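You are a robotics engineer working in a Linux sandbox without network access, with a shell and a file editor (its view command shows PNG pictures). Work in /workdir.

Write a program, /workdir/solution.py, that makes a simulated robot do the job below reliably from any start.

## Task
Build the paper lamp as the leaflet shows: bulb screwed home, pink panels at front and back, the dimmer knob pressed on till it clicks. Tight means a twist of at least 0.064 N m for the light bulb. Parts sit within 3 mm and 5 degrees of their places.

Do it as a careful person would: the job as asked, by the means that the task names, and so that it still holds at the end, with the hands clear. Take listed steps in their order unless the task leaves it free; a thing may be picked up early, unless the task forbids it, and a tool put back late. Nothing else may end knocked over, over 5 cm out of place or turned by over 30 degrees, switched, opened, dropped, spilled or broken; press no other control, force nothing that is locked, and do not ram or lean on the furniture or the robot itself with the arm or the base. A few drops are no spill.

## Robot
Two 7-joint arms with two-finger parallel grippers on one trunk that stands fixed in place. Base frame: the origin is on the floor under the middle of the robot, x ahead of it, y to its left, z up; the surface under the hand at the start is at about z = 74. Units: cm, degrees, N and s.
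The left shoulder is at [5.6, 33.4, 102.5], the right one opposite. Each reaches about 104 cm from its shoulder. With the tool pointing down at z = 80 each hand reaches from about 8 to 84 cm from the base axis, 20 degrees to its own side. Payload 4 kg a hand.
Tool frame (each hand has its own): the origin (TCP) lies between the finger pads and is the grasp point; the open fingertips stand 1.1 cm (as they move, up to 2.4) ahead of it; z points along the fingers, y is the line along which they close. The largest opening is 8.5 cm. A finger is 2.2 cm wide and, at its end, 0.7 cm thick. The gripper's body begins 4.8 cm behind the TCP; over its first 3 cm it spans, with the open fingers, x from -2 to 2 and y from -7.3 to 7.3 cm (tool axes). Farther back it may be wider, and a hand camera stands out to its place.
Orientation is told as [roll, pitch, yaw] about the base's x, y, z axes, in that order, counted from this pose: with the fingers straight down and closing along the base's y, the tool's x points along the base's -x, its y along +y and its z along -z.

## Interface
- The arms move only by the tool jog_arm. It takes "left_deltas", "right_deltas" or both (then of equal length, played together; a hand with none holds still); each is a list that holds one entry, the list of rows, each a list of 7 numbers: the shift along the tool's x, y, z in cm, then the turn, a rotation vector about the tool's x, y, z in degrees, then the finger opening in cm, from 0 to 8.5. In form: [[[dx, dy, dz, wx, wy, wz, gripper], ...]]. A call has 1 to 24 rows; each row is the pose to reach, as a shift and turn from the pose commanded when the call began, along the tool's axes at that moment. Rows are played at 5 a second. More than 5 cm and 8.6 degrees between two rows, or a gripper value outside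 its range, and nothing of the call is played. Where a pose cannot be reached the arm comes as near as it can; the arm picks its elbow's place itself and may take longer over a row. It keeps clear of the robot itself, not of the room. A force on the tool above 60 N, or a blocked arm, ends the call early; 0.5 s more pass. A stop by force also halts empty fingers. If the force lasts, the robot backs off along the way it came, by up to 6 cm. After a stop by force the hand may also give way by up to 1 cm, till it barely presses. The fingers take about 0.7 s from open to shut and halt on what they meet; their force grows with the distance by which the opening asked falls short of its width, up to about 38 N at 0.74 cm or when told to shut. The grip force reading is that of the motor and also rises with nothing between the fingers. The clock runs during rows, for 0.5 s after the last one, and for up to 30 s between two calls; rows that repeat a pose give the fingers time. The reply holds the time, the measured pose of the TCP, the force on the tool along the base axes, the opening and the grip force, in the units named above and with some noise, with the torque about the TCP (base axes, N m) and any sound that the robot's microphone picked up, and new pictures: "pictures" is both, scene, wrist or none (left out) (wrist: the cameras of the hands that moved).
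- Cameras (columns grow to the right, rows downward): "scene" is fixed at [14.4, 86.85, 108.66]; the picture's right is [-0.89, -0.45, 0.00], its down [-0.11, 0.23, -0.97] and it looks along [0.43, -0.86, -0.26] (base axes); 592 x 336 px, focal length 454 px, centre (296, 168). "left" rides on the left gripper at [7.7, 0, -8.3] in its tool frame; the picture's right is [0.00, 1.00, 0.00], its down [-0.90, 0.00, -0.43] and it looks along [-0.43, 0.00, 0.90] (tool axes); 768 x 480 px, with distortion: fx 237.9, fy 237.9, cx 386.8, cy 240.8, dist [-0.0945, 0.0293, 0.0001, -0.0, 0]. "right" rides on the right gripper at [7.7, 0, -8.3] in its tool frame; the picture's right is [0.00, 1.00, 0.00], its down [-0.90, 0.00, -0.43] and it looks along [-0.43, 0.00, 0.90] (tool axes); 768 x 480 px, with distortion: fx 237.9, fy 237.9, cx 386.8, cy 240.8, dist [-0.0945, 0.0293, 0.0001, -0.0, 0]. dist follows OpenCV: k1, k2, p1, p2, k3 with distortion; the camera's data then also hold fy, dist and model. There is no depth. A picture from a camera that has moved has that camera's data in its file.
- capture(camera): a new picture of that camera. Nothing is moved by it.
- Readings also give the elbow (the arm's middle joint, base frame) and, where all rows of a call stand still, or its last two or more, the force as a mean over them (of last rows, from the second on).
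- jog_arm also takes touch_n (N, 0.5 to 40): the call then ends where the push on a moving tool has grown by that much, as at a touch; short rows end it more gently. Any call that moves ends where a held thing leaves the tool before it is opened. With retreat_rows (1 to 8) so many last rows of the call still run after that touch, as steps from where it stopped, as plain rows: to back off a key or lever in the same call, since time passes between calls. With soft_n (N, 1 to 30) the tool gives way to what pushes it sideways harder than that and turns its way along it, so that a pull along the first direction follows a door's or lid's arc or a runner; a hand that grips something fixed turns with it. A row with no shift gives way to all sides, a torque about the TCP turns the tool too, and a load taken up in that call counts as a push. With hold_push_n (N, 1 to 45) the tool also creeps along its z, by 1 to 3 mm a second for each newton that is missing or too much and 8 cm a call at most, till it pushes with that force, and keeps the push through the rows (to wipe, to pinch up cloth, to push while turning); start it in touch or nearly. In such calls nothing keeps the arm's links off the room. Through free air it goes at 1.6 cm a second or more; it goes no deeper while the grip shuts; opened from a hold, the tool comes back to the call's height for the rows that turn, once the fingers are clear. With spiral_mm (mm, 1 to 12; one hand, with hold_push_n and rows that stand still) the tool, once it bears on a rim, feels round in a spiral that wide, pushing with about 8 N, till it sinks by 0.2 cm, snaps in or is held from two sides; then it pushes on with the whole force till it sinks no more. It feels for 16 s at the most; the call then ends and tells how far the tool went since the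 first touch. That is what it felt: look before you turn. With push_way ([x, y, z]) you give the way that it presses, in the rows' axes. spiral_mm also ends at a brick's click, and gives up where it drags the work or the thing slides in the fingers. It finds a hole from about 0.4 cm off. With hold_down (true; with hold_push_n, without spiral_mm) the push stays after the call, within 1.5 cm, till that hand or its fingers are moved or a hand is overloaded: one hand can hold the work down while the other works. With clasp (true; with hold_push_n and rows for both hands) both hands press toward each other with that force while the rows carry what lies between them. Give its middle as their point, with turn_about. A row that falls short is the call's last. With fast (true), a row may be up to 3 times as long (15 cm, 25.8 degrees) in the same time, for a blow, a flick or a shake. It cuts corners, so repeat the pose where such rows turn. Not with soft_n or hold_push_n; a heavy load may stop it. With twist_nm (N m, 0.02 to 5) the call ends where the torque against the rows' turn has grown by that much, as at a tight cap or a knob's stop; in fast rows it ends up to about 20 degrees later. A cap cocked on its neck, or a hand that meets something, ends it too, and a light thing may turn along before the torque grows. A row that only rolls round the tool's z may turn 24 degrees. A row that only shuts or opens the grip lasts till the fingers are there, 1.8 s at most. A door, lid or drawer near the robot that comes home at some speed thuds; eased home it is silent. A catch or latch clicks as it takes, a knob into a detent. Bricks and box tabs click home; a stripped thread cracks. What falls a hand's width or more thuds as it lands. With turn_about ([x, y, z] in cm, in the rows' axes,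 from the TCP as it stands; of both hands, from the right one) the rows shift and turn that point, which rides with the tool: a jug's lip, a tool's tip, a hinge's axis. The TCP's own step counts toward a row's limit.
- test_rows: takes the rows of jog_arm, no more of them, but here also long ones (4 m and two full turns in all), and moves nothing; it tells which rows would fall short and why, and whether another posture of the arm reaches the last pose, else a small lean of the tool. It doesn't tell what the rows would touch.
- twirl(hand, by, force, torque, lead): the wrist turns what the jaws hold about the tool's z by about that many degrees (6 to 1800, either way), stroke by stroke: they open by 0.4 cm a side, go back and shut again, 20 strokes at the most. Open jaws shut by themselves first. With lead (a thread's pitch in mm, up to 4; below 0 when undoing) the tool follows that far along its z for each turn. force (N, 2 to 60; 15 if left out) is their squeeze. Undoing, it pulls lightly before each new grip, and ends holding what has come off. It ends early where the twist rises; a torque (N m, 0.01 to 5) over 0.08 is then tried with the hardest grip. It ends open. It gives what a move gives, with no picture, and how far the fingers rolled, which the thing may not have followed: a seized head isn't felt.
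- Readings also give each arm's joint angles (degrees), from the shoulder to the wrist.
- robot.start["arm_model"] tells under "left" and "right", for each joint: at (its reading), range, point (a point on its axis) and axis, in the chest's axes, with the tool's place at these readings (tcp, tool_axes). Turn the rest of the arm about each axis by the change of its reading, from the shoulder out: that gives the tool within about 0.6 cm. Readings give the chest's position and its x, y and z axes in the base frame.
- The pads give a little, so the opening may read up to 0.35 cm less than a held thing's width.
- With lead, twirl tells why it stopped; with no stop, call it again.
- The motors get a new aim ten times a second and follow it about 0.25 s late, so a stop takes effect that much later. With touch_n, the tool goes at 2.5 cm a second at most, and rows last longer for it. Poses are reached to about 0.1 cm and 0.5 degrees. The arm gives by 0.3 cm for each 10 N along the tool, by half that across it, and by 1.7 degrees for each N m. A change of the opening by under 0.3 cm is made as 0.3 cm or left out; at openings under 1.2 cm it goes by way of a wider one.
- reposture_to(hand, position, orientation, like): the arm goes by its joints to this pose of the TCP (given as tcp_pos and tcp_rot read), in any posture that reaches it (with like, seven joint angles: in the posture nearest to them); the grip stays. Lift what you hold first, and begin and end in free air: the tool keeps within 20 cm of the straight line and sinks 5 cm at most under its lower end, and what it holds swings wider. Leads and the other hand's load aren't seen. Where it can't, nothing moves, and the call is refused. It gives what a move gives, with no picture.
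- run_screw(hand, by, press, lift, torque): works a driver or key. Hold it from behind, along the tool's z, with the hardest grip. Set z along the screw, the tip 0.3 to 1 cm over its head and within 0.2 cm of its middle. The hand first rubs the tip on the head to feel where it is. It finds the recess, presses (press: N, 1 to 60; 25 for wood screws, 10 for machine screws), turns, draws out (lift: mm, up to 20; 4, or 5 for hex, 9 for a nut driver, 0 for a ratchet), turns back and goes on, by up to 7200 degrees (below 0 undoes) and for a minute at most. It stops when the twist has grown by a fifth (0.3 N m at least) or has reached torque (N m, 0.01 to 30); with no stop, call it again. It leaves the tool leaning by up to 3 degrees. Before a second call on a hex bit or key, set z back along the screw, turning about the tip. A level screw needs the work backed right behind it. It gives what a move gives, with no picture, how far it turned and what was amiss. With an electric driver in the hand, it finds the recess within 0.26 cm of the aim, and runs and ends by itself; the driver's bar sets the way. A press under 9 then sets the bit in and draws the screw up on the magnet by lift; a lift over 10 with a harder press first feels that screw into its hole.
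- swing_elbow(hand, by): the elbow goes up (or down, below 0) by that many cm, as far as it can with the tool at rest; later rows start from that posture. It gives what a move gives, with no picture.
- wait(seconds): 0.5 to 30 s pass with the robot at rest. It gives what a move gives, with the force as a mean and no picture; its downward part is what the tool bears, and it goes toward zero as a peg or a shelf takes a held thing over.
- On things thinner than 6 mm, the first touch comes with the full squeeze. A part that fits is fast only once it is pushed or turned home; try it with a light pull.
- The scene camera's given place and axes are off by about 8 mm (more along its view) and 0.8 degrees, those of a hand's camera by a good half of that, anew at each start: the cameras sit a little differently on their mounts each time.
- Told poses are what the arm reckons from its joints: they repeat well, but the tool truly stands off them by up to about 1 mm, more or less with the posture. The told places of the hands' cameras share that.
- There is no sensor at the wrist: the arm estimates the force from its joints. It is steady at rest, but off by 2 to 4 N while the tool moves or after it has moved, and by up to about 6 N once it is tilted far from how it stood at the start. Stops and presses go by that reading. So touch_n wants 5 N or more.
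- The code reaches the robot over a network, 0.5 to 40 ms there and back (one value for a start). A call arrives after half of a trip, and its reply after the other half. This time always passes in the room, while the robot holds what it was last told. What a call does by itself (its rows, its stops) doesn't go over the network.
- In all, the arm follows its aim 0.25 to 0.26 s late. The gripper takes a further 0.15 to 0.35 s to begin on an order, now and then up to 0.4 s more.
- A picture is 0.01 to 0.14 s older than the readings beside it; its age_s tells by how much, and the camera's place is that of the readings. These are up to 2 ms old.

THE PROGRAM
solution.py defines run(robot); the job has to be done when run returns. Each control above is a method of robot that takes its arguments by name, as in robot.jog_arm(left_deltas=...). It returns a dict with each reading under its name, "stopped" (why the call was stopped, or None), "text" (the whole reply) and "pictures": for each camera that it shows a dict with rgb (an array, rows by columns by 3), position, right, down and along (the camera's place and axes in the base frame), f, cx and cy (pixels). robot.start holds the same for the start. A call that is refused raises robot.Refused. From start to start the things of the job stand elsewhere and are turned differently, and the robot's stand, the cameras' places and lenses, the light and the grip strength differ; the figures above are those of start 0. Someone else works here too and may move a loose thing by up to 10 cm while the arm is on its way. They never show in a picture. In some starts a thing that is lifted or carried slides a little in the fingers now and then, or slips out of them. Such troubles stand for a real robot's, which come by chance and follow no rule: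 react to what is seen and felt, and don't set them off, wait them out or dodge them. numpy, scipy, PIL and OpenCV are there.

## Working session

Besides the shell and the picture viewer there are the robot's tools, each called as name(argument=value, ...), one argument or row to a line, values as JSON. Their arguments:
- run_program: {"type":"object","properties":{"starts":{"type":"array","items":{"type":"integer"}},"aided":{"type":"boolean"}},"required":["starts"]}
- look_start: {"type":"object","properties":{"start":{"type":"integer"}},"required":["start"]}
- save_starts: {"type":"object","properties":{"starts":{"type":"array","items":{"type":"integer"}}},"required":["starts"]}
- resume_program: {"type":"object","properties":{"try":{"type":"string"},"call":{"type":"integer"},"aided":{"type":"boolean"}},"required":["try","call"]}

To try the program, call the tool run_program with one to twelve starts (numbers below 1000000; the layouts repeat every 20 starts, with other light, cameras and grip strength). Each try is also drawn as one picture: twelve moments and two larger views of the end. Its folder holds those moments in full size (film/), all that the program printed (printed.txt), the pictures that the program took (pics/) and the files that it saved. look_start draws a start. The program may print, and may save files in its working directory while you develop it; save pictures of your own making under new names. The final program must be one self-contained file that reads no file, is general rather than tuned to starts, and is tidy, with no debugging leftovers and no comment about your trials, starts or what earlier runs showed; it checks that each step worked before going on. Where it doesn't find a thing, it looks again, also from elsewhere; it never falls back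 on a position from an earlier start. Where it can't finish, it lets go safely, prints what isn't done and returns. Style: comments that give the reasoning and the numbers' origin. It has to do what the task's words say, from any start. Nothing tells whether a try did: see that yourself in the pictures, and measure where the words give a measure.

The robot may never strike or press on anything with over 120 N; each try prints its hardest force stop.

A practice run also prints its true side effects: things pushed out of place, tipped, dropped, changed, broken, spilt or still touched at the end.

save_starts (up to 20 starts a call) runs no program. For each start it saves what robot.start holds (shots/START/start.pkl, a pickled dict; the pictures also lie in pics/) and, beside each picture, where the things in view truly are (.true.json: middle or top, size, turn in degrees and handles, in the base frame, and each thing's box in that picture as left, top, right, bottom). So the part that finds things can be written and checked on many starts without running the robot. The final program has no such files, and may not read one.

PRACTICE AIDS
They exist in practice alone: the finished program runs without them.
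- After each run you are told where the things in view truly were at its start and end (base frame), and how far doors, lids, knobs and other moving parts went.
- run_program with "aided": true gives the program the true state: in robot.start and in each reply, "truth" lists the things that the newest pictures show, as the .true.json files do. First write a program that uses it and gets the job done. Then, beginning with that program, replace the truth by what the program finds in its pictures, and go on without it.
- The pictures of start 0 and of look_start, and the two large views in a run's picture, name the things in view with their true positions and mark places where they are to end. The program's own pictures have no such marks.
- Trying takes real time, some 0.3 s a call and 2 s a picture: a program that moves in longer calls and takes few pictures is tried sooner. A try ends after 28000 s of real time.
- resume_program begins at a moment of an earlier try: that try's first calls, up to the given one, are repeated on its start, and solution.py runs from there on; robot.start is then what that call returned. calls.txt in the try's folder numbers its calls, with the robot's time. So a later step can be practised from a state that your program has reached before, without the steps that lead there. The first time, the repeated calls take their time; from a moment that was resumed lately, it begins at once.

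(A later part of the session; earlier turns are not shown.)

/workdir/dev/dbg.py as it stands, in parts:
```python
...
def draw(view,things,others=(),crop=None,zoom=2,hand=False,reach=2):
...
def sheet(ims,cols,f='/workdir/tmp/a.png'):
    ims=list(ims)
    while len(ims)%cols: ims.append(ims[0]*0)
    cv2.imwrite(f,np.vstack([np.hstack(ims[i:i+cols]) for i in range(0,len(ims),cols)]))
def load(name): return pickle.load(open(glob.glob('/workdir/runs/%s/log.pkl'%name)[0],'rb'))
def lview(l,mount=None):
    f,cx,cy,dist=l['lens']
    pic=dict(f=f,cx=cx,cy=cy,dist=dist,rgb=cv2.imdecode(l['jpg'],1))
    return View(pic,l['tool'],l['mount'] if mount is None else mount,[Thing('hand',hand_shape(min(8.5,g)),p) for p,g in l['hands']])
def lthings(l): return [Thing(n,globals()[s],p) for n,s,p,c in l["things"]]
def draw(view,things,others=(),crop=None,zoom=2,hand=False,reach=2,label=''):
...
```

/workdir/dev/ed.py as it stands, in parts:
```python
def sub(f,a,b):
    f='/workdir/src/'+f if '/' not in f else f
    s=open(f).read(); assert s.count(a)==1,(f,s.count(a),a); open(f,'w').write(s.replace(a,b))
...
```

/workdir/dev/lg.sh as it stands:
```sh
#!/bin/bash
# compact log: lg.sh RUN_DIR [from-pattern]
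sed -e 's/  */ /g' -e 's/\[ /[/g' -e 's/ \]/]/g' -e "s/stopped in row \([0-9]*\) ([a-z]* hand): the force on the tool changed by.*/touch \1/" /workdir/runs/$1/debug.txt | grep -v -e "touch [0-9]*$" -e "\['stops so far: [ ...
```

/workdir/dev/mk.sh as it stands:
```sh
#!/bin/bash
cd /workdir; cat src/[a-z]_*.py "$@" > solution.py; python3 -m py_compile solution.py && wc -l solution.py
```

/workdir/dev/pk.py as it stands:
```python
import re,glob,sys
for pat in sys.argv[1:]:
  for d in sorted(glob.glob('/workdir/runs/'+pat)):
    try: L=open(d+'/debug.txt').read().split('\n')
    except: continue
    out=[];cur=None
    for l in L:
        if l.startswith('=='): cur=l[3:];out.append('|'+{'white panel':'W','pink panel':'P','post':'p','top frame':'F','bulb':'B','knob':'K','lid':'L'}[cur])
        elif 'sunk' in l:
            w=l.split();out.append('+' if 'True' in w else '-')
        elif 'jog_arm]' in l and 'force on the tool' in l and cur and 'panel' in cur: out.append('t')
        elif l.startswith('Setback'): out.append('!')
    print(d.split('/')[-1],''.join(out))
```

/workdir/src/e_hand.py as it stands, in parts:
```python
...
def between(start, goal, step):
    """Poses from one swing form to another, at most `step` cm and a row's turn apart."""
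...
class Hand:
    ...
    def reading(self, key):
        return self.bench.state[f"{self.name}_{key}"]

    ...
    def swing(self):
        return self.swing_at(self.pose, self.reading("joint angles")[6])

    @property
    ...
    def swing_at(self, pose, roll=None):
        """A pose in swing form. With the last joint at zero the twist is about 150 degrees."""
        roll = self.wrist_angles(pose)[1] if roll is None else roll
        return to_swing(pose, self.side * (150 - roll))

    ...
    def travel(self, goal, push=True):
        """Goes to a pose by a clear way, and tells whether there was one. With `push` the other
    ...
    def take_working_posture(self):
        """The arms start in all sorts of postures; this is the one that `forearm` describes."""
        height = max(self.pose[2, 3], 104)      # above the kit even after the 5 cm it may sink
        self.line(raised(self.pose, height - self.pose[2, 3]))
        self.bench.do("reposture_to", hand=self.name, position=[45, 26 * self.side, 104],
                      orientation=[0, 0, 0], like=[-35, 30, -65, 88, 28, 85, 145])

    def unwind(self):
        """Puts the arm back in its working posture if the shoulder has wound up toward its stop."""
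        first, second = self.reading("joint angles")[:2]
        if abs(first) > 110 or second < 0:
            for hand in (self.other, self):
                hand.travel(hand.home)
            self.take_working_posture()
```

```bash
cd /workdir && W=170 dev/lg.sh 021_start147 | head -93 | grep -v short
```

```text
 posture right [21. 27. -21. 82. 10. 72. 138.]
 posture left [33. 28. 63. 94. -26. 74. -146.]
 look 0 left call 7 t 21.9 [39.9 36. 104. 0.3 0. 0.4] q [-65 21 -80 100 22 77 160] [78. 157.] elbow 142
 look 1 right call 10 t 23.3 [39.9 -36. 104.1 0.1 -0. -0.3] q [-65 21 -80 100 21 77 161] [78. 157.] elbow 142
found plinth [52.94 -0.28 76.37 -0.06 0.52 -0.42]
 look 2 left call 12 t 28.0 [47.2 3.8 97.7 -13. -17.7 139.9] q [11 20 -32 104 19 38 -12] [47. -33.] elbow 142
 look 3 left call 14 t 30.4 [47.3 3.9 97.7 -13. -18.1 69.7] q [-2 24 -50 104 33 41 46] [47. 37.] elbow 141
 look 4 left call 16 t 32.8 [48.1 3.3 97.6 -20.3 -28.2 0.1] q [-10 24 -59 115 60 27 90] [33. 84.] elbow 141
 look 5 left call 18 t 34.2 [53. -0.3 85.7 -4.8 -6.4 -0.1] q [7 53 -54 83 49 60 110] [55. 117.] elbow 128
calibrated left 0.97 [-0.02 -0.25 0.43 -0.22 -0.1 -0.03] [52.92 -0.02 76.62 0. 0. -0.33]
 look 6 right call 23 t 43.5 [47.2 -4.1 97.5 12.7 -17.7 -139.9] q [11 20 -32 104 19 38 -12] [47. -33.] elbow 142
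 look 7 right call 25 t 45.9 [47.3 -4.2 97.7 13. -18.1 -69.8] q [-2 24 -51 104 33 41 47] [46. 37.] elbow 141
 look 8 right call 27 t 48.4 [48. -3.4 97.6 20.4 -28.6 -0.] q [-10 24 -58 116 61 26 90] [33. 83.] elbow 141
 look 9 right call 29 t 49.8 [52.9 -0. 85.6 4.5 -6.3 0.] q [7 53 -54 83 49 60 110] [55. 117.] elbow 128
calibrated right 0.96 [0.14 -0.04 -0.36 -0.4 -0.24 -0.24] [52.87 0.05 76.51 0. 0. -0.36]
 look 10 left call 35 t 58.9 [40. 36. 104. 0.2 -0.2 -0.1] q [-64 19 -77 100 20 76 163] [78. 157.] elbow 142
 look 11 right call 38 t 62.7 [40. -36. 104. 0.3 -0.3 0.1] q [-65 19 -77 101 19 75 164] [77. 158.] elbow 142
 look 12 left call 41 t 64.5 [60. 28. 104. -0.1 -9.8 0.3] q [-26 37 -60 74 36 77 148] [75. 152.] elbow 136
 look 13 right call 44 t 66.3 [60.1 -28. 104. -0.2 -9.7 -0.2] q [-25 37 -59 74 36 78 148] [75. 152.] elbow 136
found post holder [60.9 22.56 76.17 0.1 0.06 -89.36]
found panel rack [52.26 -31.18 76.5 0. 0.02 104.95]
 look 14 right call 48 t 73.5 [50.1 -39.2 104.4 0.1 -5.1 -89.8] q [-39 21 -43 88 15 72 85] [76. 74.] elbow 142
 look 15 left call 52 t 77.7 [52.2 -5. 97.7 -39.8 0.3 89.7] q [-7 43 -50 87 -4 42 65] [42. 68.] elbow 134
 look 16 right call 56 t 81.6 [47.7 -18.6 102. -28.2 -28.5 0.2] q [9 26 -52 103 60 82 99] [88. 96.] elbow 140
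 look 17 left call 62 t 88.4 [39.2 -23.3 107.3 -0.4 -25.1 90.3] q [67 42 -8 45 29 85 16] [93. 9.] elbow 134
 look 18 right call 66 t 91.0 [45. -46.4 99.7 17.7 -17.9 -90.1] q [-84 27 -66 105 2 53 112] [53. 110.] elbow 140
 look 19 right call 70 t 96.1 [46.7 -43.3 102.1 40.1 -0. -225.] q [-51 34 -24 82 -21 88 -12] [84. -24.] elbow 138
pink [0. 0. 0.39 0.83]
found top frame [40.74 21.11 73.93 0.03 -0.02 77.89]
found lid [40.94 40.99 74.53 0.03 -0.01 10.]
found bulb [52.83 22.28 75.67 -47.56 67.31 58.73]
found knob [39.95 -19.63 73.9 0. -0. 0.89]
== bulb
 plan NONE 5
 lay out bulb
 plan left [52.83 22.28 76.92 0. -0. 70.48] [54.77 45.48 76.9 0. 0. 115.48] grasp [-1.2 0. 0.3 0. 102. 0.]
 look 20 left call 75 t 125.5 [52.8 22.2 83.8 -0.1 0.1 70.5] q [0 39 -19 96 16 48 83] [55. 65.] elbow 136
 near 0.85 [-0.14 0.22 -0.66 -1.49 -0. 0.32]
 look 21 left call 78 t 128.4 [52.4 21.7 80.4 -0.1 0.1 71.9] q [2 42 -18 98 17 43 80] [51. 60.] elbow 134
 near 0.90 [-0.02 -0.02 0.05 -0.05 -0. 0.01]
 set down [54.77 45.48 75.65 -76.61 48.35 94.61]
 look 22 left call 94 t 148.9 [47.1 51.1 104.5 0.3 -5. 134.5] q [-28 16 -4 87 -1 72 70] [76. 46.] elbow 143
 look 23 left call 98 t 151.8 [46.8 56.6 102.6 -25.1 -0. 180.3] q [-40 35 4 67 -20 96 44] [92. 24.] elbow 137
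 look 24 left call 102 t 155.8 [41.9 50.4 102.5 -28.4 -28.2 270.1] q [-42 16 18 106 -45 76 -12] [58. -43.] elbow 143
 look 25 left call 107 t 162.4 [43.8 53.3 102.6 0.1 -25.1 89.9] q [-41 5 -2 111 -22 46 142] [45. 102.] elbow 144
 look 26 left call 111 t 166.6 [49.9 32.6 102.6 28.3 -28.2 -0.1] q [-1 12 -31 113 55 58 119] [78. 108.] elbow 144
 look 27 right call 117 t 175.1 [49.1 21.5 98.6 40. -0. -134.9] q [20 44 -37 74 -6 40 7] [40. 2.] elbow 133
 among False 0.00
 stock bulb 0.30 [55.58 44.08 75.34] lean 78 views 6 [((55.5, 44.0, 75.4), -101.0, 78)]
 plan left [54.51 46.17 76.48 -42.74 -21.84 297.07] [52.15 0.02 83.11 -0.11 -30.04 179.69] grasp [-0.6 0. 1.1 173.9 -0. 46.6]
 look 28 left call 125 t 187.6 [54.4 46.2 83.4 -42.6 -21.6 297.4] q [-37 50 7 94 -57 68 -37] [48. -63.] elbow 129
 near 1.00 [-0.08 0.02 -0. 0.1 0. -0.02]
 look 29 left call 128 t 190.5 [54.5 46.1 80. -43.1 -21.6 296.7] q [-38 54 6 94 -58 66 -33] [46. -59.] elbow 127
 near 0.75 [-0.02 -0. 0.11 0.39 -0. -0.08]
 look 30 left call 140 t 206.1 [52.2 0.1 86.5 -0.3 -30. 179.7] q [41 36 -8 103 -124 -32 87] [53. -106.] elbow 137
 look 31 right call 141 t 206.1 [53.2 -14.4 96.7 53.8 31.4 -179.8] q [-18 58 -29 66 -30 92 2] [90. -1.] elbow 125
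 lamp 0.90 0.62 [52.92 0.04 76.55 0.01 -0.03 -0.23]
 gauge 0.71 [0.01 0.01 0.06 1.95 -1.24 2.24] off [-0.07 0.04 3.3 2.71 1.26 -1.08]
 look 32 left call 149 t 216.5 [52.2 0. 84.6 -2.4 -31.4 181.5] q [44 37 -3 107 -117 -25 76] [50. -115.] elbow 136
 look 33 right call 150 t 216.5 [53.6 -11.4 97.8 61.1 -10.9 -300.5] q [-18 36 -16 107 -69 58 -65] [42. -77.] elbow 137
 lamp 1.00 0.81 [52.91 0.02 76.59 0.02 0.01 -0.21]
 gauge 0.79 [-0.07 0.02 -0.04 -0.39 1.86 1.1] off [-0.07 -0.03 1.37 -0.01 -2.06 -1.13]
 peck [-0.01 -0. 1.38 0.29 0.26 0.22] [0.2, -0.1, -1.9]
 sunk True 0.11 [2.0, -1.2, -0.4]
 look 34 left call 155 t 224.0 [52.4 0.4 90.4 -1.2 -29.2 182.7] q [36 32 -14 101 -129 -36 92] [54. -102.] elbow 138
 look 35 right call 156 t 224.0 [53.6 -11.4 97.8 61. -10.8 -300.3] q [-18 36 -16 107 -68 58 -65] [42. -77.] elbow 137
 lamp 0.84 0.84 [52.91 0.04 76.59 -0.03 -0.08 -0.33]
 check 0.90 [-0.01 -0.04 0.09 0.78 -0.22 -0.07]
 look 36 left call 163 t 229.5 [52.9 0.1 87.8 -0.4 0.1 149.8] q [14 52 -44 72 -145 -70 152] [69. -26.] elbow 129
 look 37 right call 164 t 229.5 [52.3 -18.4 100.2 60.9 -10.9 -300.1] q [-25 33 -13 106 -62 68 -67] [50. -81.] elbow 138
 lamp 0.62 0.85 [52.93 0.04 76.58 0.04 -0.07 -0.4]
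 [173 300s twirl] ['fingers rolled: 720.0', 'strokes: 5']
 [174 341s twirl] ['fingers rolled: 342.0', 'strokes: 4', 'stopped: the twist at the wrist rose to the torque asked for']
 look 38 left call 177 t 343.4 [52.9 -0. 87.2 -0.2 -0.6 217.1] q [8 58 -61 72 -129 -76 75] [68. -94.] elbow 125
 look 39 right call 178 t 343.4 [52.3 -18.4 100.2 60.9 -10.8 -300.] q [-25 33 -13 106 -62 68 -67] [50. -81.] elbow 138
 lamp 0.71 0.82 [52.88 -0.01 76.57 0.03 -0.01 -0.2]
 bulb home 0.90 [0. 0. 4.82 0. 0. 0.]
== knob
```

```bash
cd /workdir && W=150 dev/lg.sh 021_start143 | grep -v -e "short" | grep -e "calibrated" -e "==" -e "lamp" | cut -c1-80 | awk '{printf "%s | ", $0} END{print ""}' | sed 's/lamp \([0-9.]* [0-9.]*\) \[[^]]*\]/\1/g' | fold -w 200; W=150 dev/lg.sh 021_start143 | sed -n '/== top frame/,$p'; cat dev/ed.py
```

```text
calibrated left 0.98 [-0.81 -0.09 1.3 -0.05 0.01 -0.35] [52.93 -10.12 76.57 0. 0 | calibrated right 0.98 [0.22 0.1 -0.13 -0.52 -0.19 0.1] [52.8 -9.98 76.53 0. 0. - | == bulb |  0.68 1.00 |  0.60 0.94 
|  0.56 0.94 |  0.71 0.99 |  0.78 0.98 | == knob |  0.82 0.97 |  0.80 0.96 |  0.81 0.95 |  0.79 0.98 | == post |  0.92 0.90 |  0.91 0.89 |  0.96 0.92 | == post |  0.82 0.73 |  0.85 0.68 |  0.73 0.71 |
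 == post |  0.85 0.71 |  0.86 0.72 |  0.88 0.72 | == post |  0.71 0.69 |  0.74 0.69 |  0.74 0.70 | == white panel |  0.63 0.84 |  0.75 0.82 |  0.76 0.82 |  0.75 0.86 | == white panel |  0.57 0.80 |  0
.57 0.82 |  0.58 0.81 |  0.58 0.81 | == pink panel |  0.56 0.74 |  0.57 0.75 |  0.56 0.70 |  0.59 0.65 | == pink panel |  0.54 0.83 |  0.53 0.82 |  0.52 0.79 |  0.59 0.80 | == top frame |  0.39 0.39 |
  0.44 0.48 |  0.45 0.54 |  0.44 0.55 |  0.40 0.55 |  0.41 0.52 |  0.35 0.55 |  0.53 0.54 | == lid |  0.76 0.74 |  0.69 0.74 |  0.73 0.76 | The lamp is built. | 
== top frame
 plan right [40.96 5.69 76.45 -0.02 -0.02 -174.42] [52.73 -15.33 93.09 -0.07 0.15 -181.96] grasp [-0. -5.3 2.6 -180. 0. 0.]
 look 108 right call 488 t 667.0 [41. 5.6 83.5 -0.2 0.4 -174.6] q [52 41 8 88 -7 52 -36] [59. -70.] elbow 134
 near 0.55 [-0.11 0.01 0.06 0.02 0.08 -0.72]
 look 109 right call 491 t 670.0 [40.8 5.7 80. -0.2 -0.3 -175.1] q [53 44 8 90 -7 46 -37] [55. -73.] elbow 133
 near 0.65 [0.02 0.02 -0.01 0. 0.07 0.05]
 look 110 right call 502 t 684.6 [52.8 -15.3 97.2 0.1 0.3 -181.8] q [28 30 12 82 -6 70 -17] [75. -45.] elbow 139
 look 111 left call 503 t 684.6 [48.4 5.8 104.7 -60.8 10.8 180.1] q [-2 32 -4 95 -60 79 26] [60. 10.] elbow 138
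 lamp 0.39 0.39 [52.74 -9.62 76.26 -0.11 0.09 0.07]
 gauge 0.61 [0.05 0.07 -0.18 -0.45 -0.49 -0.] off [0.16 -0.47 4.48 -0.22 0.71 -1.87]
 look 112 right call 507 t 690.1 [52.8 -14.8 94.8 0.1 -0.4 -179.8] q [28 30 11 84 -6 65 -16] [71. -45.] elbow 139
 look 113 left call 508 t 690.1 [48.4 5.9 104.7 -60.8 10.7 180.] q [-2 32 -4 95 -60 79 26] [60. 10.] elbow 138
 lamp 0.44 0.48 [52.76 -9.58 76.26 -0.04 0.15 0.55]
 gauge 0.34 [-0.01 -0.03 0.07 0.17 0.16 -0.01] off [-0.01 -0.01 2.04 -0.14 -0.22 -0.34]
 peck [0.04 0.01 2.09 -0.04 0.08 -0.34] [0.5, -1.6, 0.1]
 sunk False 1.93 [0.4, -2.3, 1.7]
 look 114 right call 515 t 697.5 [52.8 -14.8 95.2 0.1 -0.1 -179.7] q [28 30 11 84 -6 66 -16] [72. -45.] elbow 139
 look 115 left call 516 t 697.5 [48.4 5.9 104.7 -60.8 10.7 180.] q [-2 32 -4 95 -60 79 26] [60. 10.] elbow 138
 lamp 0.45 0.54 [52.72 -9.59 76.21 -0.07 0.23 0.4]
 gauge 0.42 [-0.01 -0.02 0. -0.13 0.21 0.12] off [0.06 -0.01 2.5 -0.24 -0.22 -0.22]
 peck [0.02 0. 2.47 -0.44 -0.22 -0.22] [2.2, -0.2, 1.1]
 sunk False 1.96 [1.2, -3.0, 2.0]
 look 116 right call 528 t 712.5 [52.8 -14.8 95.2 -0.1 -0.1 -179.7] q [28 30 11 83 -6 67 -16] [72. -45.] elbow 139
 look 117 left call 529 t 712.5 [46.1 0.7 107.7 -11.9 -32.8 59.7] q [38 8 -11 102 27 41 55] [58. 31.] elbow 144
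 lamp 0.44 0.55 [52.76 -9.59 76.17 -0.13 0.15 0.64]
 gauge 0.35 [-0.02 0.03 0.05 0.45 -0.17 0.09] off [-0.02 -0.03 2.55 0.06 0.04 -0.54]
 peck [0.08 -0.02 2.51 0.06 0.04 -0.04] [-0.4, 1.4, 0.3]
 sunk False 1.99 [0.8, 0.8, 1.3]
 look 118 right call 534 t 718.7 [53. -14.8 95.3 -0.1 -0.1 -179.2] q [28 31 11 83 -6 67 -15] [72. -44.] elbow 139
 look 119 left call 535 t 718.7 [46.1 0.7 107.7 -12. -32.8 59.8] q [38 8 -11 102 27 41 55] [58. 30.] elbow 144
 lamp 0.40 0.55 [52.68 -9.54 76.11 -0.1 0.16 0.69]
 gauge 0.37 [0.03 0.01 -0.01 0.1 -0.23 -0.08] off [0.2 -0.07 2.66 0.13 0.26 -0.01]
 look 120 right call 543 t 725.2 [52.7 -14.8 94.8 -0.2 -0.8 -179.2] q [28 30 11 85 -6 65 -16] [71. -45.] elbow 139
 look 121 left call 544 t 725.2 [46.1 0.7 107.7 -12. -32.8 59.8] q [38 8 -11 102 27 41 55] [58. 30.] elbow 144
 lamp 0.41 0.52 [52.82 -9.61 76.11 -0.01 0.06 0.59]
 gauge 0.50 [0.09 -0.36 0.51 0.97 -1.31 -1.43] off [-0.27 0.43 1.71 0.9 0.98 1.53]
 peck [-0.01 0.09 2.14 -0.11 -0.11 0.2] [-0.7, 0.8, 0.3]
 sunk False 1.32 [-0.6, -1.0, 2.2]
 look 122 right call 549 t 732.1 [52.8 -15. 95.3 -1.2 -1.7 -180.6] q [29 30 12 85 -4 65 -18] [71. -48.] elbow 139
 look 123 left call 550 t 732.1 [46.1 0.7 107.7 -12. -32.8 59.8] q [38 8 -11 102 27 41 55] [58. 30.] elbow 144
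 lamp 0.35 0.55 [52.8 -9.6 76.12 -0.01 -0.04 0.12]
 gauge 0.50 [-0.11 -0.01 0.02 0.6 1.06 0.18] off [0. 0.19 2.17 0.48 -0.89 0.43]
 peck [0.03 -0.11 2.21 -0.01 -0.18 -0.08] [1.2, 0.6, 0.7]
 sunk True 0.02 [0.3, 1.0, 3.9]
 look 124 right call 560 t 744.8 [52.7 -15.1 99.9 -1.4 -0.8 -181.2] q [29 28 12 79 -4 74 -19] [79. -46.] elbow 140
 look 125 left call 561 t 744.8 [46.1 0.7 107.7 -12. -32.8 59.8] q [38 8 -11 102 27 41 55] [58. 30.] elbow 144
 lamp 0.53 0.54 [52.9 -9.98 76.32 -0.06 -0.25 -2.02]
 check 0.59 [0.03 -0.08 0.06 0.83 0.77 -0.05]
== lid
 plan left [54.61 29.32 77.61 -0. -0. 117.67] [52.82 -9.95 94.63 -0.07 -0.24 177.98] grasp [0. -0. 3.1 -180. 0. 0.]
 look 126 left call 568 t 752.0 [54.6 29.3 84.6 0.2 0.1 117.5] q [6 37 2 94 -1 49 60] [57. 28.] elbow 136
 near 1.00 [-0.22 -0.11 0.03 -0. 0.02 -0.07]
 look 127 left call 571 t 754.9 [54.4 29.5 81. -0.1 0.2 117.6] q [6 40 3 97 -3 44 61] [52. 25.] elbow 135
 near 0.98 [-0.04 0.05 -0.01 -0. -0.01 0.04]
 look 128 left call 584 t 771.4 [52.8 -9.9 97.6 -0. -0.4 177.9] q [47 49 14 44 -10 88 -36] [91. -53.] elbow 130
 look 129 right call 585 t 771.4 [47. -27.3 95.9 61.3 -10.6 -119.9] q [-42 38 -17 110 -52 70 122] [56. 108.] elbow 136
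 lamp 0.76 0.74 [52.84 -10.12 76.43 -0.05 0.02 -1.23]
 gauge 0.84 [-0. 0. 0. 0.71 0.33 -0.15] off [0.01 0.2 2.81 0.75 -0.75 -0.72]
 look 130 left call 593 t 779.4 [52.8 -10.2 95.8 -0.8 0.1 178.9] q [47 50 13 46 -11 85 -36] [88. -54.] elbow 130
 look 131 right call 594 t 779.4 [47. -27.3 95.9 61.3 -10.5 -119.7] q [-42 38 -17 110 -52 70 122] [56. 108.] elbow 136
 lamp 0.69 0.74 [52.83 -10.1 76.46 -0.06 -0.08 -1.29]
 gauge 0.81 [-0.01 -0.01 0.01 -0.06 -0. 0.23] off [0.03 -0.09 1.03 -0.09 -0.15 0.11]
 peck [0.07 0.13 1.08 -0.09 -0.05 0.11] [-0.2, -1.0, -0.5]
 sunk True 0.02 [1.2, -0.8, 4.6]
 look 132 left call 604 t 792.0 [52.8 -9.9 101.5 -0.6 0. 178.8] q [46 49 13 36 -10 95 -37] [97. -51.] elbow 130
 look 133 right call 605 t 792.0 [47. -27.3 95.9 61.3 -10.5 -119.7] q [-42 38 -17 110 -52 70 122] [56. 108.] elbow 136
 lamp 0.73 0.76 [52.85 -10.05 76.37 -0.06 0.03 -1.33]
 check 0.96 [0.03 0.04 0.03 0.35 -0.38 0.1]
The lamp is built.
calls 609 pictures 134 real 1381 cpu 75
def sub(f,a,b):
    f='/workdir/src/'+f if '/' not in f else f
    s=open(f).read(); assert s.count(a)==1,(f,s.count(a),a); open(f,'w').write(s.replace(a,b))
def between(f,a,z,b):
    f='/workdir/src/'+f if '/' not in f else f
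    s=open(f).read(); assert s.count(a)==1,(f,s.count(a),a); i=s.index(a); j=s.index(z,i+1) if z else len(s); open(f,'w').write(s[:i]+b+s[j:])
```

```bash
cd /workdir && cat > tmp/e.py <<'EOF'
exec(open('/workdir/dev/ed.py').read())
sub('e_hand.py','''        return self.swing_at(self.pose, self.reading("joint angles")[6])
''','''        bend, roll = self.reading("joint angles")[5:]
        return self.swing_at(self.pose, roll if bend > 0 else None)
''')
between('e_hand.py','    def unwind(self):',None,'''    def unwind(self):
        """Puts the arm back in its working posture if the shoulder has wound up toward its stop,
        or the wrist has passed through straight and now bends the other way."""
        joints = self.reading("joint angles")
        if abs(joints[0]) > 110 or joints[1] < 0 or joints[5] < 0:
            for hand in (self.other, self):
                hand.travel(hand.home)
            with contextlib.suppress(self.bench.robot.Refused):
                self.take_working_posture()


''')
sub('f_job.py','''                hand.travel(hand.home)


def run''','''                if not hand.travel(hand.home):
                    hand.take_working_posture()


def run''')
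EOF
tail -c 200 src/e_hand.py | cat -A | tail -5; python3 tmp/e.py && dev/mk.sh dev/wrap.py
```

```text
 self.reading("joint angles")[:2]$
        if abs(first) > 110 or second < 0:$
            for hand in (self.other, self):$
                hand.travel(hand.home)$
            self.take_working_posture()$
1870 solution.py
```

run_program(
  starts=[143,147,167,160],
  aided=true,
)

```text
start 143: the program ran to its end; ended at 798 s after 620 calls; force stops 0; side effects: none; picture: runs/022_start143/film.png
truly, at the start (base frame, cm): grooved post middle [67.1, 26.2, 83.2], turned -88.0 degrees; grooved post middle [67.2, 21.0, 83.2], turned -88.0 degrees; grooved post middle [67.4, 15.8, 83.2], turned -88.0 degrees; grooved post middle [67.6, 10.6, 83.2], turned -88.0 degrees; pink lamp panel middle [65.1, -31.8, 81.5], turned -24.0 degrees; white lamp panel middle [63.1, -36.3, 81.5], turned -24.0 degrees; pink lamp panel middle [61.2, -40.5, 81.5], turned -24.0 degrees; white lamp panel middle [59.2, -45.1, 81.5], turned -24.0 degrees; top frame middle [40.2, 11.0, 74.6], turned 5.0 degrees; lamp lid middle [54.4, 29.5, 75.6], turned -153.0 degrees; light bulb middle [67.8, 5.0, 77.7], turned -88.0 degrees; dimmer knob middle [38.6, -26.6, 74.8], turned -23.0 degrees; lamp plinth middle [50.9, -10.0, 76.2], turned -90.0 degrees; panel holder middle [62.1, -38.4, 75.3], turned -114.0 degrees; lamp leaflet middle [85.1, -0.2, 87.3], turned -95.0 degrees; post holder middle [67.4, 15.7, 75.1], turned -88.0 degrees
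truly, at the end (base frame, cm): grooved post middle [47.7, -4.8, 83.6], turned -90.0 degrees; grooved post middle [47.7, -15.2, 83.6], turned 0.0 degrees; grooved post middle [58.1, -4.9, 83.6], turned 1.0 degrees; grooved post middle [58.1, -15.2, 83.6], turned 180.0 degrees; white lamp panel middle [52.9, -15.2, 83.5], turned 0.0 degrees; pink lamp panel middle [47.7, -10.0, 83.5], turned 90.0 degrees; top frame middle [52.9, -10.1, 91.2], turned 0.0 degrees; lamp lid middle [52.8, -10.1, 92.7], turned 90.0 degrees; dimmer knob middle [43.7, -10.0, 77.5], turned -113.0 degrees; panel holder middle [62.1, -38.3, 75.3], turned -112.0 degrees; lamp plinth middle [50.9, -10.0, 76.2], turned -90.0 degrees; post holder middle [67.4, 15.7, 75.1], turned -88.0 degrees
The lamp is built.
calls 620 pictures 132 real 1004 cpu 57

start 147: the program ran to its end; ended at 843 s after 634 calls; force stops 0; side effects: none; picture: runs/022_start147/film.png
truly, at the start (base frame, cm): grooved post middle [60.6, 33.0, 83.2], turned -89.0 degrees; grooved post middle [60.7, 27.8, 83.2], turned -89.0 degrees; grooved post middle [60.7, 22.6, 83.2], turned -89.0 degrees; grooved post middle [60.8, 17.4, 83.2], turned -89.0 degrees; pink lamp panel middle [50.3, -24.1, 81.5], turned 15.0 degrees; white lamp panel middle [51.6, -28.9, 81.5], turned 15.0 degrees; pink lamp panel middle [52.9, -33.3, 81.5], turned 15.0 degrees; white lamp panel middle [54.2, -38.1, 81.5], turned 15.0 degrees; top frame middle [40.5, 20.9, 74.6], turned 168.0 degrees; lamp lid middle [40.5, 40.4, 75.6], turned 10.0 degrees; light bulb middle [51.9, 20.3, 75.4], turned -145.0 degrees; dimmer knob middle [39.9, -19.6, 74.8], turned -92.0 degrees; lamp plinth middle [50.9, 0.0, 76.2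], turned -90.0 degrees; post holder middle [60.7, 22.5, 75.1], turned -89.0 degrees; panel holder middle [52.2, -31.1, 75.3], turned -75.0 degrees; lamp leaflet middle [83.8, -3.4, 87.3], turned -91.0 degrees
truly, at the end (base frame, cm): grooved post middle [47.6, 5.3, 83.6], turned -90.0 degrees; grooved post middle [47.7, -5.1, 83.6], turned 1.0 degrees; grooved post middle [58.0, 5.4, 83.6], turned 0.0 degrees; grooved post middle [58.1, -5.0, 83.6], turned 1.0 degrees; pink lamp panel middle [47.6, 0.1, 83.5], turned 91.0 degrees; white lamp panel middle [52.9, -5.0, 83.5], turned 1.0 degrees; top frame middle [52.8, 0.1, 91.2], turned -90.0 degrees; lamp lid middle [52.9, 0.1, 92.7], turned -180.0 degrees; dimmer knob middle [43.7, 0.1, 77.5], turned 179.0 degrees; panel holder middle [52.3, -31.1, 75.3], turned -73.0 degrees; post holder middle [60.7, 22.5, 75.1], turned -89.0 degrees
The lamp is built.
calls 634 pictures 140 real 1040 cpu 68

start 167: the program ran to its end; ended at 919 s after 728 calls; force stops 0; side effects: none; picture: runs/022_start167/film.png
truly, at the start (base frame, cm): grooved post middle [60.6, 33.0, 83.2], turned -89.0 degrees; grooved post middle [60.7, 27.8, 83.2], turned -89.0 degrees; grooved post middle [60.7, 22.6, 83.2], turned -89.0 degrees; grooved post middle [60.8, 17.4, 83.2], turned -89.0 degrees; pink lamp panel middle [50.3, -24.1, 81.5], turned 15.0 degrees; white lamp panel middle [51.6, -28.9, 81.5], turned 15.0 degrees; pink lamp panel middle [52.9, -33.3, 81.5], turned 15.0 degrees; white lamp panel middle [54.2, -38.1, 81.5], turned 15.0 degrees; top frame middle [40.5, 20.9, 74.6], turned 168.0 degrees; lamp lid middle [40.5, 40.4, 75.6], turned 10.0 degrees; light bulb middle [51.9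, 20.3, 75.4], turned -145.0 degrees; dimmer knob middle [39.9, -19.6, 74.8], turned -92.0 degrees; lamp plinth middle [50.9, 0.0, 76.2], turned -90.0 degrees; panel holder middle [52.2, -31.1, 75.3], turned -75.0 degrees; post holder middle [60.7, 22.5, 75.1], turned -89.0 degrees; lamp leaflet middle [83.8, -3.4, 87.3], turned -91.0 degrees
truly, at the end (base frame, cm): grooved post middle [47.6, 5.2, 83.6], turned -91.0 degrees; grooved post middle [47.5, -5.2, 83.6], turned -1.0 degrees; grooved post middle [58.0, 5.1, 83.6], turned -1.0 degrees; grooved post middle [57.9, -5.3, 83.6], turned -1.0 degrees; pink lamp panel middle [47.6, 0.0, 83.5], turned 89.0 degrees; white lamp panel middle [52.7, -5.3, 83.5], turned 0.0 degrees; top frame middle [52.7, -0.1, 91.2], turned -91.0 degrees; lamp lid middle [52.7, -0.1, 92.8], turned 179.0 degrees; dimmer knob middle [43.5, 0.0, 77.5], turned 179.0 degrees; panel holder middle [52.3, -31.1, 75.3], turned -73.0 degrees; post holder middle [60.7, 22.5, 75.1], turned -89.0 degrees
The lamp is built.
calls 728 pictures 158 real 1158 cpu 85

start 160: the program ran to its end; ended at 826 s after 622 calls; force stops 0; side effects: none; picture: runs/022_start160/film.png
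truly, at the start (base frame, cm): grooved post middle [70.1, 30.5, 83.2], turned -92.0 degrees; grooved post middle [69.9, 25.3, 83.2], turned -92.0 degrees; grooved post middle [69.7, 20.1, 83.2], turned -92.0 degrees; grooved post middle [69.5, 14.9, 83.2], turned -92.0 degrees; pink lamp panel middle [64.8, -29.5, 81.5], turned -7.0 degrees; white lamp panel middle [64.2, -34.5, 81.5], turned -7.0 degrees; pink lamp panel middle [63.6, -39.0, 81.5], turned -7.0 degrees; white lamp panel middle [62.9, -44.0, 81.5], turned -7.0 degrees; top frame middle [44.3, 16.4, 74.6], turned 113.0 degrees; lamp lid middle [45.6, 38.5, 75.6], turned -13.0 degrees; light bulb middle [57.0, 11.5, 75.4], turned -174.0 degrees; dimmer knob middle [61.0, -22.2, 74.8], turned -132.0 degrees; lamp plinth middle [55.9, -5.0, 76.2], turned -90.0 degrees; post holder middle [69.7, 20.0, 75.1], turned -92.0 degrees; panel holder middle [63.9, -36.8, 75.3], turned -97.0 degrees
truly, at the end (base frame, cm): grooved post middle [52.6, 0.2, 83.6], turned -90.0 degrees; grooved post middle [52.6, -10.2, 83.6], turned 1.0 degrees; grooved post middle [63.0, 0.2, 83.6], turned 0.0 degrees; grooved post middle [63.0, -10.2, 83.6], turned 1.0 degrees; white lamp panel middle [57.8, -10.2, 83.5], turned 0.0 degrees; pink lamp panel middle [52.6, -5.0, 83.5], turned 90.0 degrees; top frame middle [57.8, -5.1, 91.2], turned -180.0 degrees; lamp lid middle [57.8, -5.1, 92.8], turned -180.0 degrees; dimmer knob middle [48.6, -5.0, 77.5], turned -176.0 degrees; panel holder middle [63.8, -37.0, 75.3], turned -97.0 degrees; post holder middle [69.7, 20.0, 75.1], turned -92.0 degrees; lamp plinth middle [55.8, -5.0, 76.2], turned -90.0 degrees
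The lamp is built.
calls 622 pictures 132 real 1036 cpu 72
```

```bash
cd /workdir && python3 dev/pk.py '022_*'; grep -h -c posture runs/022_*/debug.txt; W=150 dev/lg.sh 022_start143 | sed -n '/== top frame/,/== lid/p'; W=150 dev/lg.sh 022_start167 | grep -v short | sed -n '/== bulb/,/== knob/p' | grep -v look
```

```text
022_start143 |B+|K+|p+|p+|p+|p+|Wt+|Wt+|P+|Pt+|F+|L+
022_start147 |B-+|K+|p+|p+|p+|p+|Wt+|W+|P+|P+|F+|L+
022_start160 |B+|K+|p+|p+|p+|p+|W+|W+|P+|Pt+|F+|L+
022_start167 |B--------+|K+|p+|p+|p+|p+|W+|Wt+|P+|Pt+|F--+|L+
2
4
2
4
== top frame
 plan right [41.04 5.59 76.37 0.08 -0.03 -174.24] [52.83 -15.37 92.81 0.11 -0.18 -179.91] grasp [-0. -5.3 2.6 -180. 0. 0.]
 look 116 right call 543 t 716.1 [41.1 5.6 83.3 -0.1 -0.1 -174.2] q [55 41 12 88 -10 52 -34] [59. -70.] elbow 134
 near 0.53 [-0.4 0.22 -0.23 -0.06 -0.02 -0.31]
 look 117 right call 546 t 718.8 [40.6 5.8 79.6 0.2 0. -174.6] q [55 44 11 90 -11 46 -34] [54. -73.] elbow 132
 near 0.61 [0.04 -0. -0.02 -0.06 0.04 0.03]
 look 118 right call 557 t 732.6 [52.9 -15.5 96.8 0.1 -0. -180.1] q [31 30 17 82 -9 69 -13] [74. -44.] elbow 139
 look 119 left call 558 t 732.6 [48.5 5.5 104. -61. 10.5 180.3] q [-11 34 -18 96 -56 72 23] [59. 11.] elbow 138
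 lamp 0.38 0.79 [52.78 -9.96 76.11 -0.21 -0.09 0.28]
 gauge 0.84 [-0.07 -0.14 0.14 -0.53 0.05 -0.05] off [0.04 -0.15 3.91 -0.22 0.04 -0.33]
 look 120 right call 563 t 737.7 [52.8 -15.3 94.9 -0.2 0.1 -180.1] q [31 31 17 84 -9 67 -13] [72. -45.] elbow 138
 look 121 left call 564 t 737.7 [48.5 5.6 104. -61. 10.4 180.3] q [-11 34 -18 96 -56 72 24] [59. 11.] elbow 138
 lamp 0.36 0.80 [52.73 -9.96 76.08 -0.1 -0.16 0.01]
 gauge 0.83 [-0.03 0.02 0.05 0.28 -0.05 0.04] off [-0. 0.06 2.05 -0.35 0.27 -0.1]
 peck [0.01 0.02 2.09 -0.15 -0.13 -0.1] [0.7, -1.6, -1.9]
 sunk True 0.09 [-0.6, 1.2, 1.2]
 look 122 right call 572 t 748.2 [52.8 -15.4 99.9 -0. -0.2 -180.1] q [31 28 17 79 -8 74 -14] [79. -43.] elbow 139
 look 123 left call 573 t 748.2 [48.5 5.6 104. -61. 10.4 180.3] q [-11 34 -18 96 -56 72 24] [59. 11.] elbow 138
 lamp 0.47 0.79 [52.79 -9.99 76.09 -0.29 -0.1 -0.11]
 check 0.75 [-0.02 -0.08 0.02 -0.29 0.16 0.14]
== lid
== bulb
 plan NONE 35
 lay out bulb
 plan left [52.09 21.4 76.74 -0. 0. 71.32] [54.76 45.48 76.73 -0. -0. 116.32] grasp [-1.2 0. 0.3 0. 102. 0.]
 near 0.87 [0.07 -0.12 0.35 -1.25 -0. 0.27]
 near 0.83 [-0. -0.02 0.03 0.14 -0. -0.03]
 set down [54.76 45.48 75.48 -77.13 47.9 95.25]
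 among False 0.00
 stock bulb 0.20 [55.42 44.18 75.18] lean 78 views 6 [((55.4, 44.1, 75.4), -101.0, 78)]
 plan left [54.36 46.28 76.32 -42.85 -21.62 296.77] [52.39 0.08 82.83 0.21 -30.03 180.05] grasp [-0.6 0. 1.1 173.9 -0. 46.6]
 near 1.00 [-0.14 -0.09 -0.28 0.15 0. -0.03]
 near 0.79 [-0. -0. 0.11 0.5 -0. -0.11]
 lamp 1.00 0.63 [53. -0.08 76.35 0.02 0.01 0.14]
 gauge 0.77 [0.04 0.1 0.12 -1.37 -2.19 11.94] off [0.11 0.1 3.02 5.22 2.02 -10.9]
 lamp 0.99 0.78 [53.02 -0.11 76.35 -0.01 0.02 0.1]
 gauge 0.77 [-0.07 0.03 0.02 0.66 1.9 0.07] off [-0.04 -0.01 1.38 0.55 -1.76 0.79]
 peck [-0. -0.05 1.43 -0.05 0.26 -0.26] [-1.0, 2.7, -0.1]
 sunk False 0.61 [0.5, 3.5, 0.2]
 lamp 0.96 0.80 [52.97 -0.13 76.36 -0.01 0.02 0.06]
 gauge 0.84 [-0. 0. -0.03 0.04 0.27 -2.12] off [0.06 -0.01 1.61 -1.03 -0.01 1.65]
 peck [0.02 0.03 1.58 0.08 0.23 -0.31] [0.7, 1.2, 1.6]
 sunk False 0.72 [0.6, 4.1, 2.5]
 lamp 0.97 0.62 [53.02 -0.1 76.35 -0. 0.01 0.14]
 gauge 0.81 [0.07 0.01 0.01 0.83 -2.41 1.71] off [-0.06 0.05 1.49 1.27 2.77 -1.64]
 peck [0.11 -0.07 1.54 0.3 -0.4 -0.11] [0.2, 1.6, -0.1]
 sunk False 0.96 [-0.2, 1.3, 1.9]
 lamp 1.00 0.62 [53. -0.12 76.36 -0.01 0.03 0.14]
 gauge 0.77 [0.01 0. 0. 0.05 -0.34 1.93] off [0.09 0.05 1.55 1.31 0.03 -1.64]
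 peck [-0.12 -0.02 1.56 -0.22 -0.17 0.01] [0.9, 1.6, 1.8]
 sunk False 0.92 [1.6, 2.8, 2.6]
 lamp 0.99 0.60 [53.06 -0.01 76.39 0. 0.03 0.06]
 gauge 0.75 [0.01 -0.01 -0.04 0.31 0.91 -1.08] off [-0.2 -0.1 1.54 -0.22 -1.25 1.42]
 peck [0. 0.21 1.54 -0.1 0.23 0.04] [-0.7, 1.5, 0.6]
 sunk False 0.62 [1.1, 0.2, 2.2]
 lamp 0.99 0.61 [53.02 -0.12 76.35 0.01 0.03 0.07]
 gauge 0.81 [-0. 0.01 0.04 0.29 -1.91 1.8] off [0.06 0.36 1.53 0.74 2.14 -1.69]
 peck [-0.01 -0.05 1.62 -0.3 0.18 0.16] [0.0, 2.4, 1.5]
 sunk False 0.95 [0.4, 1.1, 2.5]
 lamp 1.00 0.66 [53.03 -0.12 76.36 -0.01 0.05 0.13]
 gauge 0.76 [-0.04 0. 0. 0.24 1.85 1.19] off [-0.08 -0.05 1.5 0.97 -1.58 -0.4]
 peck [0.12 0.06 1.52 0.21 -0.03 0.04] [-1.0, 1.1, 1.5]
 sunk False 0.89 [-0.9, 1.6, 2.1]
 lamp 0.96 0.64 [53.04 -0.12 76.36 -0.01 0.05 0.12]
 gauge 0.77 [-0.02 0.06 -0.03 2.26 1.09 -3.22] off [0.11 0.06 1.55 0.46 -0.68 3.7]
 peck [-0.12 -0.07 1.54 0.2 0.28 -0.2] [-1.4, 1.1, -0.3]
 sunk False 0.94 [-1.4, 2.0, 0.2]
 lamp 0.99 0.66 [53.04 -0.12 76.35 0. 0.04 0.07]
 gauge 0.74 [-0. -0.01 -0.01 -0.62 0.21 -0.88] off [-0.11 -0.1 1.57 -0.77 0.01 0.32]
 peck [-0.17 0.11 1.56 0.22 0.34 -0.07] [1.1, 0.8, -0.6]
 sunk True 0.09 [0.5, 0.8, 2.1]
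 lamp 0.87 0.63 [52.92 -0.17 76.46 -0. 0.07 -0.29]
 check 0.89 [-0.01 -0.02 0.12 2.18 -0.02 -0.04]
 posture left [36. 31. -14. 106. -123. -32. 77.]
 lamp 0.75 0.97 [52.76 -0.05 76.3 0.03 -0.18 0.12]
 [264 368s twirl] ['fingers rolled: 720.0', 'strokes: 5']
 [265 409s twirl] ['fingers rolled: 326.0', 'strokes: 4', 'stopped: the twist at the wrist rose to the torque asked for']
 lamp 0.58 0.97 [52.74 -0.04 76.26 -0.06 -0. 0.14]
 bulb home 0.94 [0. 0. 4.82 0. 0. 0.]
== knob
```

```bash
cd /workdir && cat > tmp/v.py <<'EOF'
exec(open('/workdir/dev/dbg.py').read())
L=load('022_start143')
ims=[]
for i in (120,121):
    l=L[i];v=lview(l);T=lthings(l)
    lamp=[t for t,(n,s,p,c) in zip(T,l['things']) if n=='plinth' or (c=='plinth' and n=='post')]
    ims.append(draw(v,lamp,T,crop=(760,700),label=i))
sheet(ims,2)
EOF
python3 tmp/v.py; W=150 dev/lg.sh 022_start167 | sed -n '/== top frame/,/== lid/p'; grep -n "look" runs/022_start167/debug.txt | sed -n 29,52p | cut -c1-150
```

```text
== top frame
 plan left [45.81 19.73 76.31 -0.02 -0.02 78.23] [52.77 5.27 92.93 0.12 -0.16 180.02] grasp [0. 5.3 2.6 -180. 0. 0.]
 look 138 left call 635 t 811.3 [45.8 19.7 83.3 0.1 -0. 78.3] q [4 33 -20 108 16 41 68] [50. 46.] elbow 138
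 near 0.61 [-0.15 -0.24 -0.03 0.01 -0.01 0.06]
 look 139 left call 638 t 814.2 [45.6 20. 79.8 -0.4 0.1 78.4] q [5 37 -18 110 18 35 67] [45. 42.] elbow 136
 near 0.59 [0.08 -0.03 -0.03 0.04 0.03 -0.05]
 look 140 left call 649 t 830.3 [52.7 5.3 97. 0.2 -0. 179.7] q [30 35 -1 71 1 74 -31] [79. -51.] elbow 137
 look 141 right call 650 t 830.3 [47.7 -15.6 103.4 60.9 11.1 -179.6] q [-19 34 -12 95 -51 83 30] [69. 15.] elbow 138
 lamp 0.58 0.59 [52.68 -0.11 76.3 0.11 -0.02 -0.28]
 gauge 0.56 [0.02 0.1 0.05 0.2 -0.04 0.06] off [0.02 0.1 4. 0.28 0.06 -0.08]
 look 142 left call 654 t 834.8 [52.8 5.2 95. -0.2 -0.4 179.7] q [30 36 -1 74 1 70 -31] [75. -52.] elbow 137
 look 143 right call 655 t 834.8 [47.7 -15.6 103.4 60.8 11. -179.7] q [-19 34 -12 95 -51 83 30] [69. 15.] elbow 138
 lamp 0.43 0.60 [52.64 -0.4 76.29 0.03 -0.01 -1.45]
 gauge 0.52 [0. 0.04 0.05 -0.05 -0.34 0.18] off [0.08 0.2 2.05 -0.08 -0.01 0.9]
 peck [0. -0.03 2.08 0.02 0.29 0.3] [-0.7, 3.5, 1.5]
 sunk False 1.06 [0.6, 2.2, 1.9]
 look 144 left call 665 t 845.8 [52.7 5.1 95.1 0.1 -0.2 179.1] q [30 36 -1 74 1 70 -30] [76. -51.] elbow 137
 look 145 right call 666 t 845.8 [47.7 -15.6 103.4 60.8 11. -179.7] q [-19 34 -12 95 -51 83 30] [69. 15.] elbow 138
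 lamp 0.42 0.43 [52.61 -0.46 76.3 -0.01 0.05 -1.93]
 gauge 0.46 [-0.2 -0.07 -0.14 0.31 5.46 -0.41] off [0.07 0.25 2.26 0.63 -5.32 1.21]
 peck [0.02 0.04 2.26 -0.21 -0.03 -0.15] [0.6, 1.8, 1.3]
 sunk False 1.59 [-0.7, 3.5, 1.7]
 look 146 left call 678 t 860.6 [53. 4.8 95. -0.4 5.2 177.8] q [28 40 -2 67 -1 78 -27] [82. -45.] elbow 135
 look 147 right call 679 t 860.6 [39.9 -4.1 105.8 -12. -32.8 -120.2] q [49 15 -19 98 42 71 -23] [87. -36.] elbow 143
 lamp 0.55 0.62 [52.62 -0.15 76.24 0.2 -0.12 -0.43]
 gauge 0.67 [-0.03 0.09 0.07 0.06 0.44 0.08] off [0.01 -0.39 2.22 -0.27 -0.21 -1.65]
 peck [0.08 0.01 2.21 0.03 -0. -0.08] [-1.7, 2.0, 1.8]
 sunk True 0.07 [-0.7, 2.6, 3.6]
 look 148 left call 685 t 870.2 [52.8 5.3 99.9 -0.2 5.5 179.4] q [28 38 -2 61 -2 86 -29] [89. -45.] elbow 136
 look 149 right call 686 t 870.2 [39.9 -4.1 105.8 -12. -32.7 -120.3] q [49 15 -19 98 42 71 -23] [87. -36.] elbow 143
 lamp 0.66 0.64 [52.69 -0.08 76.33 -0.09 -0.29 -0.35]
 check 0.77 [0.01 -0.06 -0.07 0.25 -0.08 -0.08]
== lid
52:   look 28 left call 124 t 163.8 [ 54.3  46.3  83.3 -42.9 -21.4 296.7] q [-36  50   9  94 -58  70 -36] [ 49. -62.] elbow 129
54:   look 29 left call 127 t 166.5 [ 54.6  46.   79.9 -43.  -21.8 296.4] q [-36  54   8  94 -60  67 -32] [ 46. -59.] elbow 127
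56:   look 30 left call 138 t 181.2 [ 52.4   0.1  86.1   0.5 -30.2 180.1] q [  42   36   -8  103 -123  -32   86] [  54. -106.] elbow 136
57:   look 31 right call 139 t 181.2 [  53.7  -14.8   96.2   53.3   31.4 -179.6] q [-18  59 -29  64 -29  93   2] [91. -1.] elbow 125
60:   look 32 left call 151 t 196.8 [ 52.3  -0.   84.5   1.5 -32.  192.9] q [  47   38   -2  104 -120  -30   67] [  55. -125.] elbow 136
61:   look 33 right call 152 t 196.8 [  53.5  -11.9   97.8   61.3  -10.4 -299.5] q [-20  36 -18 107 -67  58 -65] [ 43. -77.] elbow 136
68:   look 34 left call 162 t 206.2 [ 52.4  -0.   84.7   0.4 -30.  192. ] q [  43   38   -6  103 -123  -30   72] [  53. -120.] elbow 136
69:   look 35 right call 163 t 206.2 [  53.5  -11.9   97.8   61.4  -10.5 -299.4] q [-20  36 -18 107 -67  58 -65] [ 43. -76.] elbow 136
76:   look 36 left call 172 t 218.1 [ 52.3   0.1  84.6   0.4 -29.8 189.8] q [  42   38   -7  104 -122  -31   74] [  53. -118.] elbow 136
77:   look 37 right call 173 t 218.1 [  53.6  -14.9   94.6   53.8   31.1 -179.9] q [-19  60 -30  65 -28  91   3] [89.  0.] elbow 124
84:   look 38 left call 183 t 227.4 [ 52.4   0.   84.6   0.4 -32.9 191.7] q [  47   38   -2  106 -116  -28   64] [  54. -126.] elbow 136
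85:   look 39 right call 184 t 227.4 [  53.6  -14.9   94.6   53.8   31.1 -180. ] q [-19  60 -30  65 -28  91   3] [89.  0.] elbow 124
92:   look 40 left call 190 t 234.2 [ 52.1   0.   84.6   0.2 -33.3 193.9] q [  48   38   -1  106 -115  -28   60] [  54. -129.] elbow 136
93:   look 41 right call 191 t 234.2 [  53.6  -14.9   94.6   53.8   31.1 -180. ] q [-19  60 -30  65 -28  91   3] [89.  0.] elbow 124
100:   look 42 left call 201 t 243.9 [ 52.4   0.4  84.6  -0.5 -31.8 192.4] q [  44   37   -4  106 -116  -28   65] [  52. -125.] elbow 136
101:   look 43 right call 202 t 243.9 [  53.6  -14.9   94.6   53.8   31.1 -180. ] q [-19  60 -30  65 -28  91   3] [89.  0.] elbow 124
108:   look 44 left call 215 t 256.8 [ 52.2  -0.   84.6  -0.3 -33.8 194.6] q [  48   38   -1  107 -112  -27   57] [  54. -131.] elbow 136
109:   look 45 right call 216 t 256.8 [  52.2  -12.1   97.8   61.1   10.6 -240. ] q [-20  45 -23  90 -47  72 -33] [ 64. -42.] elbow 133
116:   look 46 left call 221 t 262.7 [ 52.4   0.1  84.6  -1.  -32.5 194.9] q [  45   37   -3  107 -114  -27   60] [  52. -129.] elbow 136
117:   look 47 right call 222 t 262.7 [  52.2  -12.1   97.8   61.1   10.7 -239.9] q [-20  45 -23  90 -47  72 -33] [ 64. -42.] elbow 133
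124:   look 48 left call 229 t 269.9 [ 52.2  -0.   84.6  -3.4 -31.4 191.1] q [  42   36   -5  108 -114  -25   64] [  49. -126.] elbow 136
125:   look 49 right call 230 t 269.9 [  52.2  -12.1   97.8   61.1   10.7 -239.9] q [-20  45 -23  90 -47  72 -33] [ 64. -42.] elbow 133
132:   look 50 left call 241 t 282.3 [ 52.    1.1  90.1  -3.1 -31.1 190.4] q [  36   30  -14  106 -123  -32   77] [  51. -115.] elbow 139
133:   look 51 right call 242 t 282.3 [  52.2  -12.1   97.8   61.1   10.7 -239.9] q [-20  45 -23  90 -47  72 -33] [ 64. -42.] elbow 133
```

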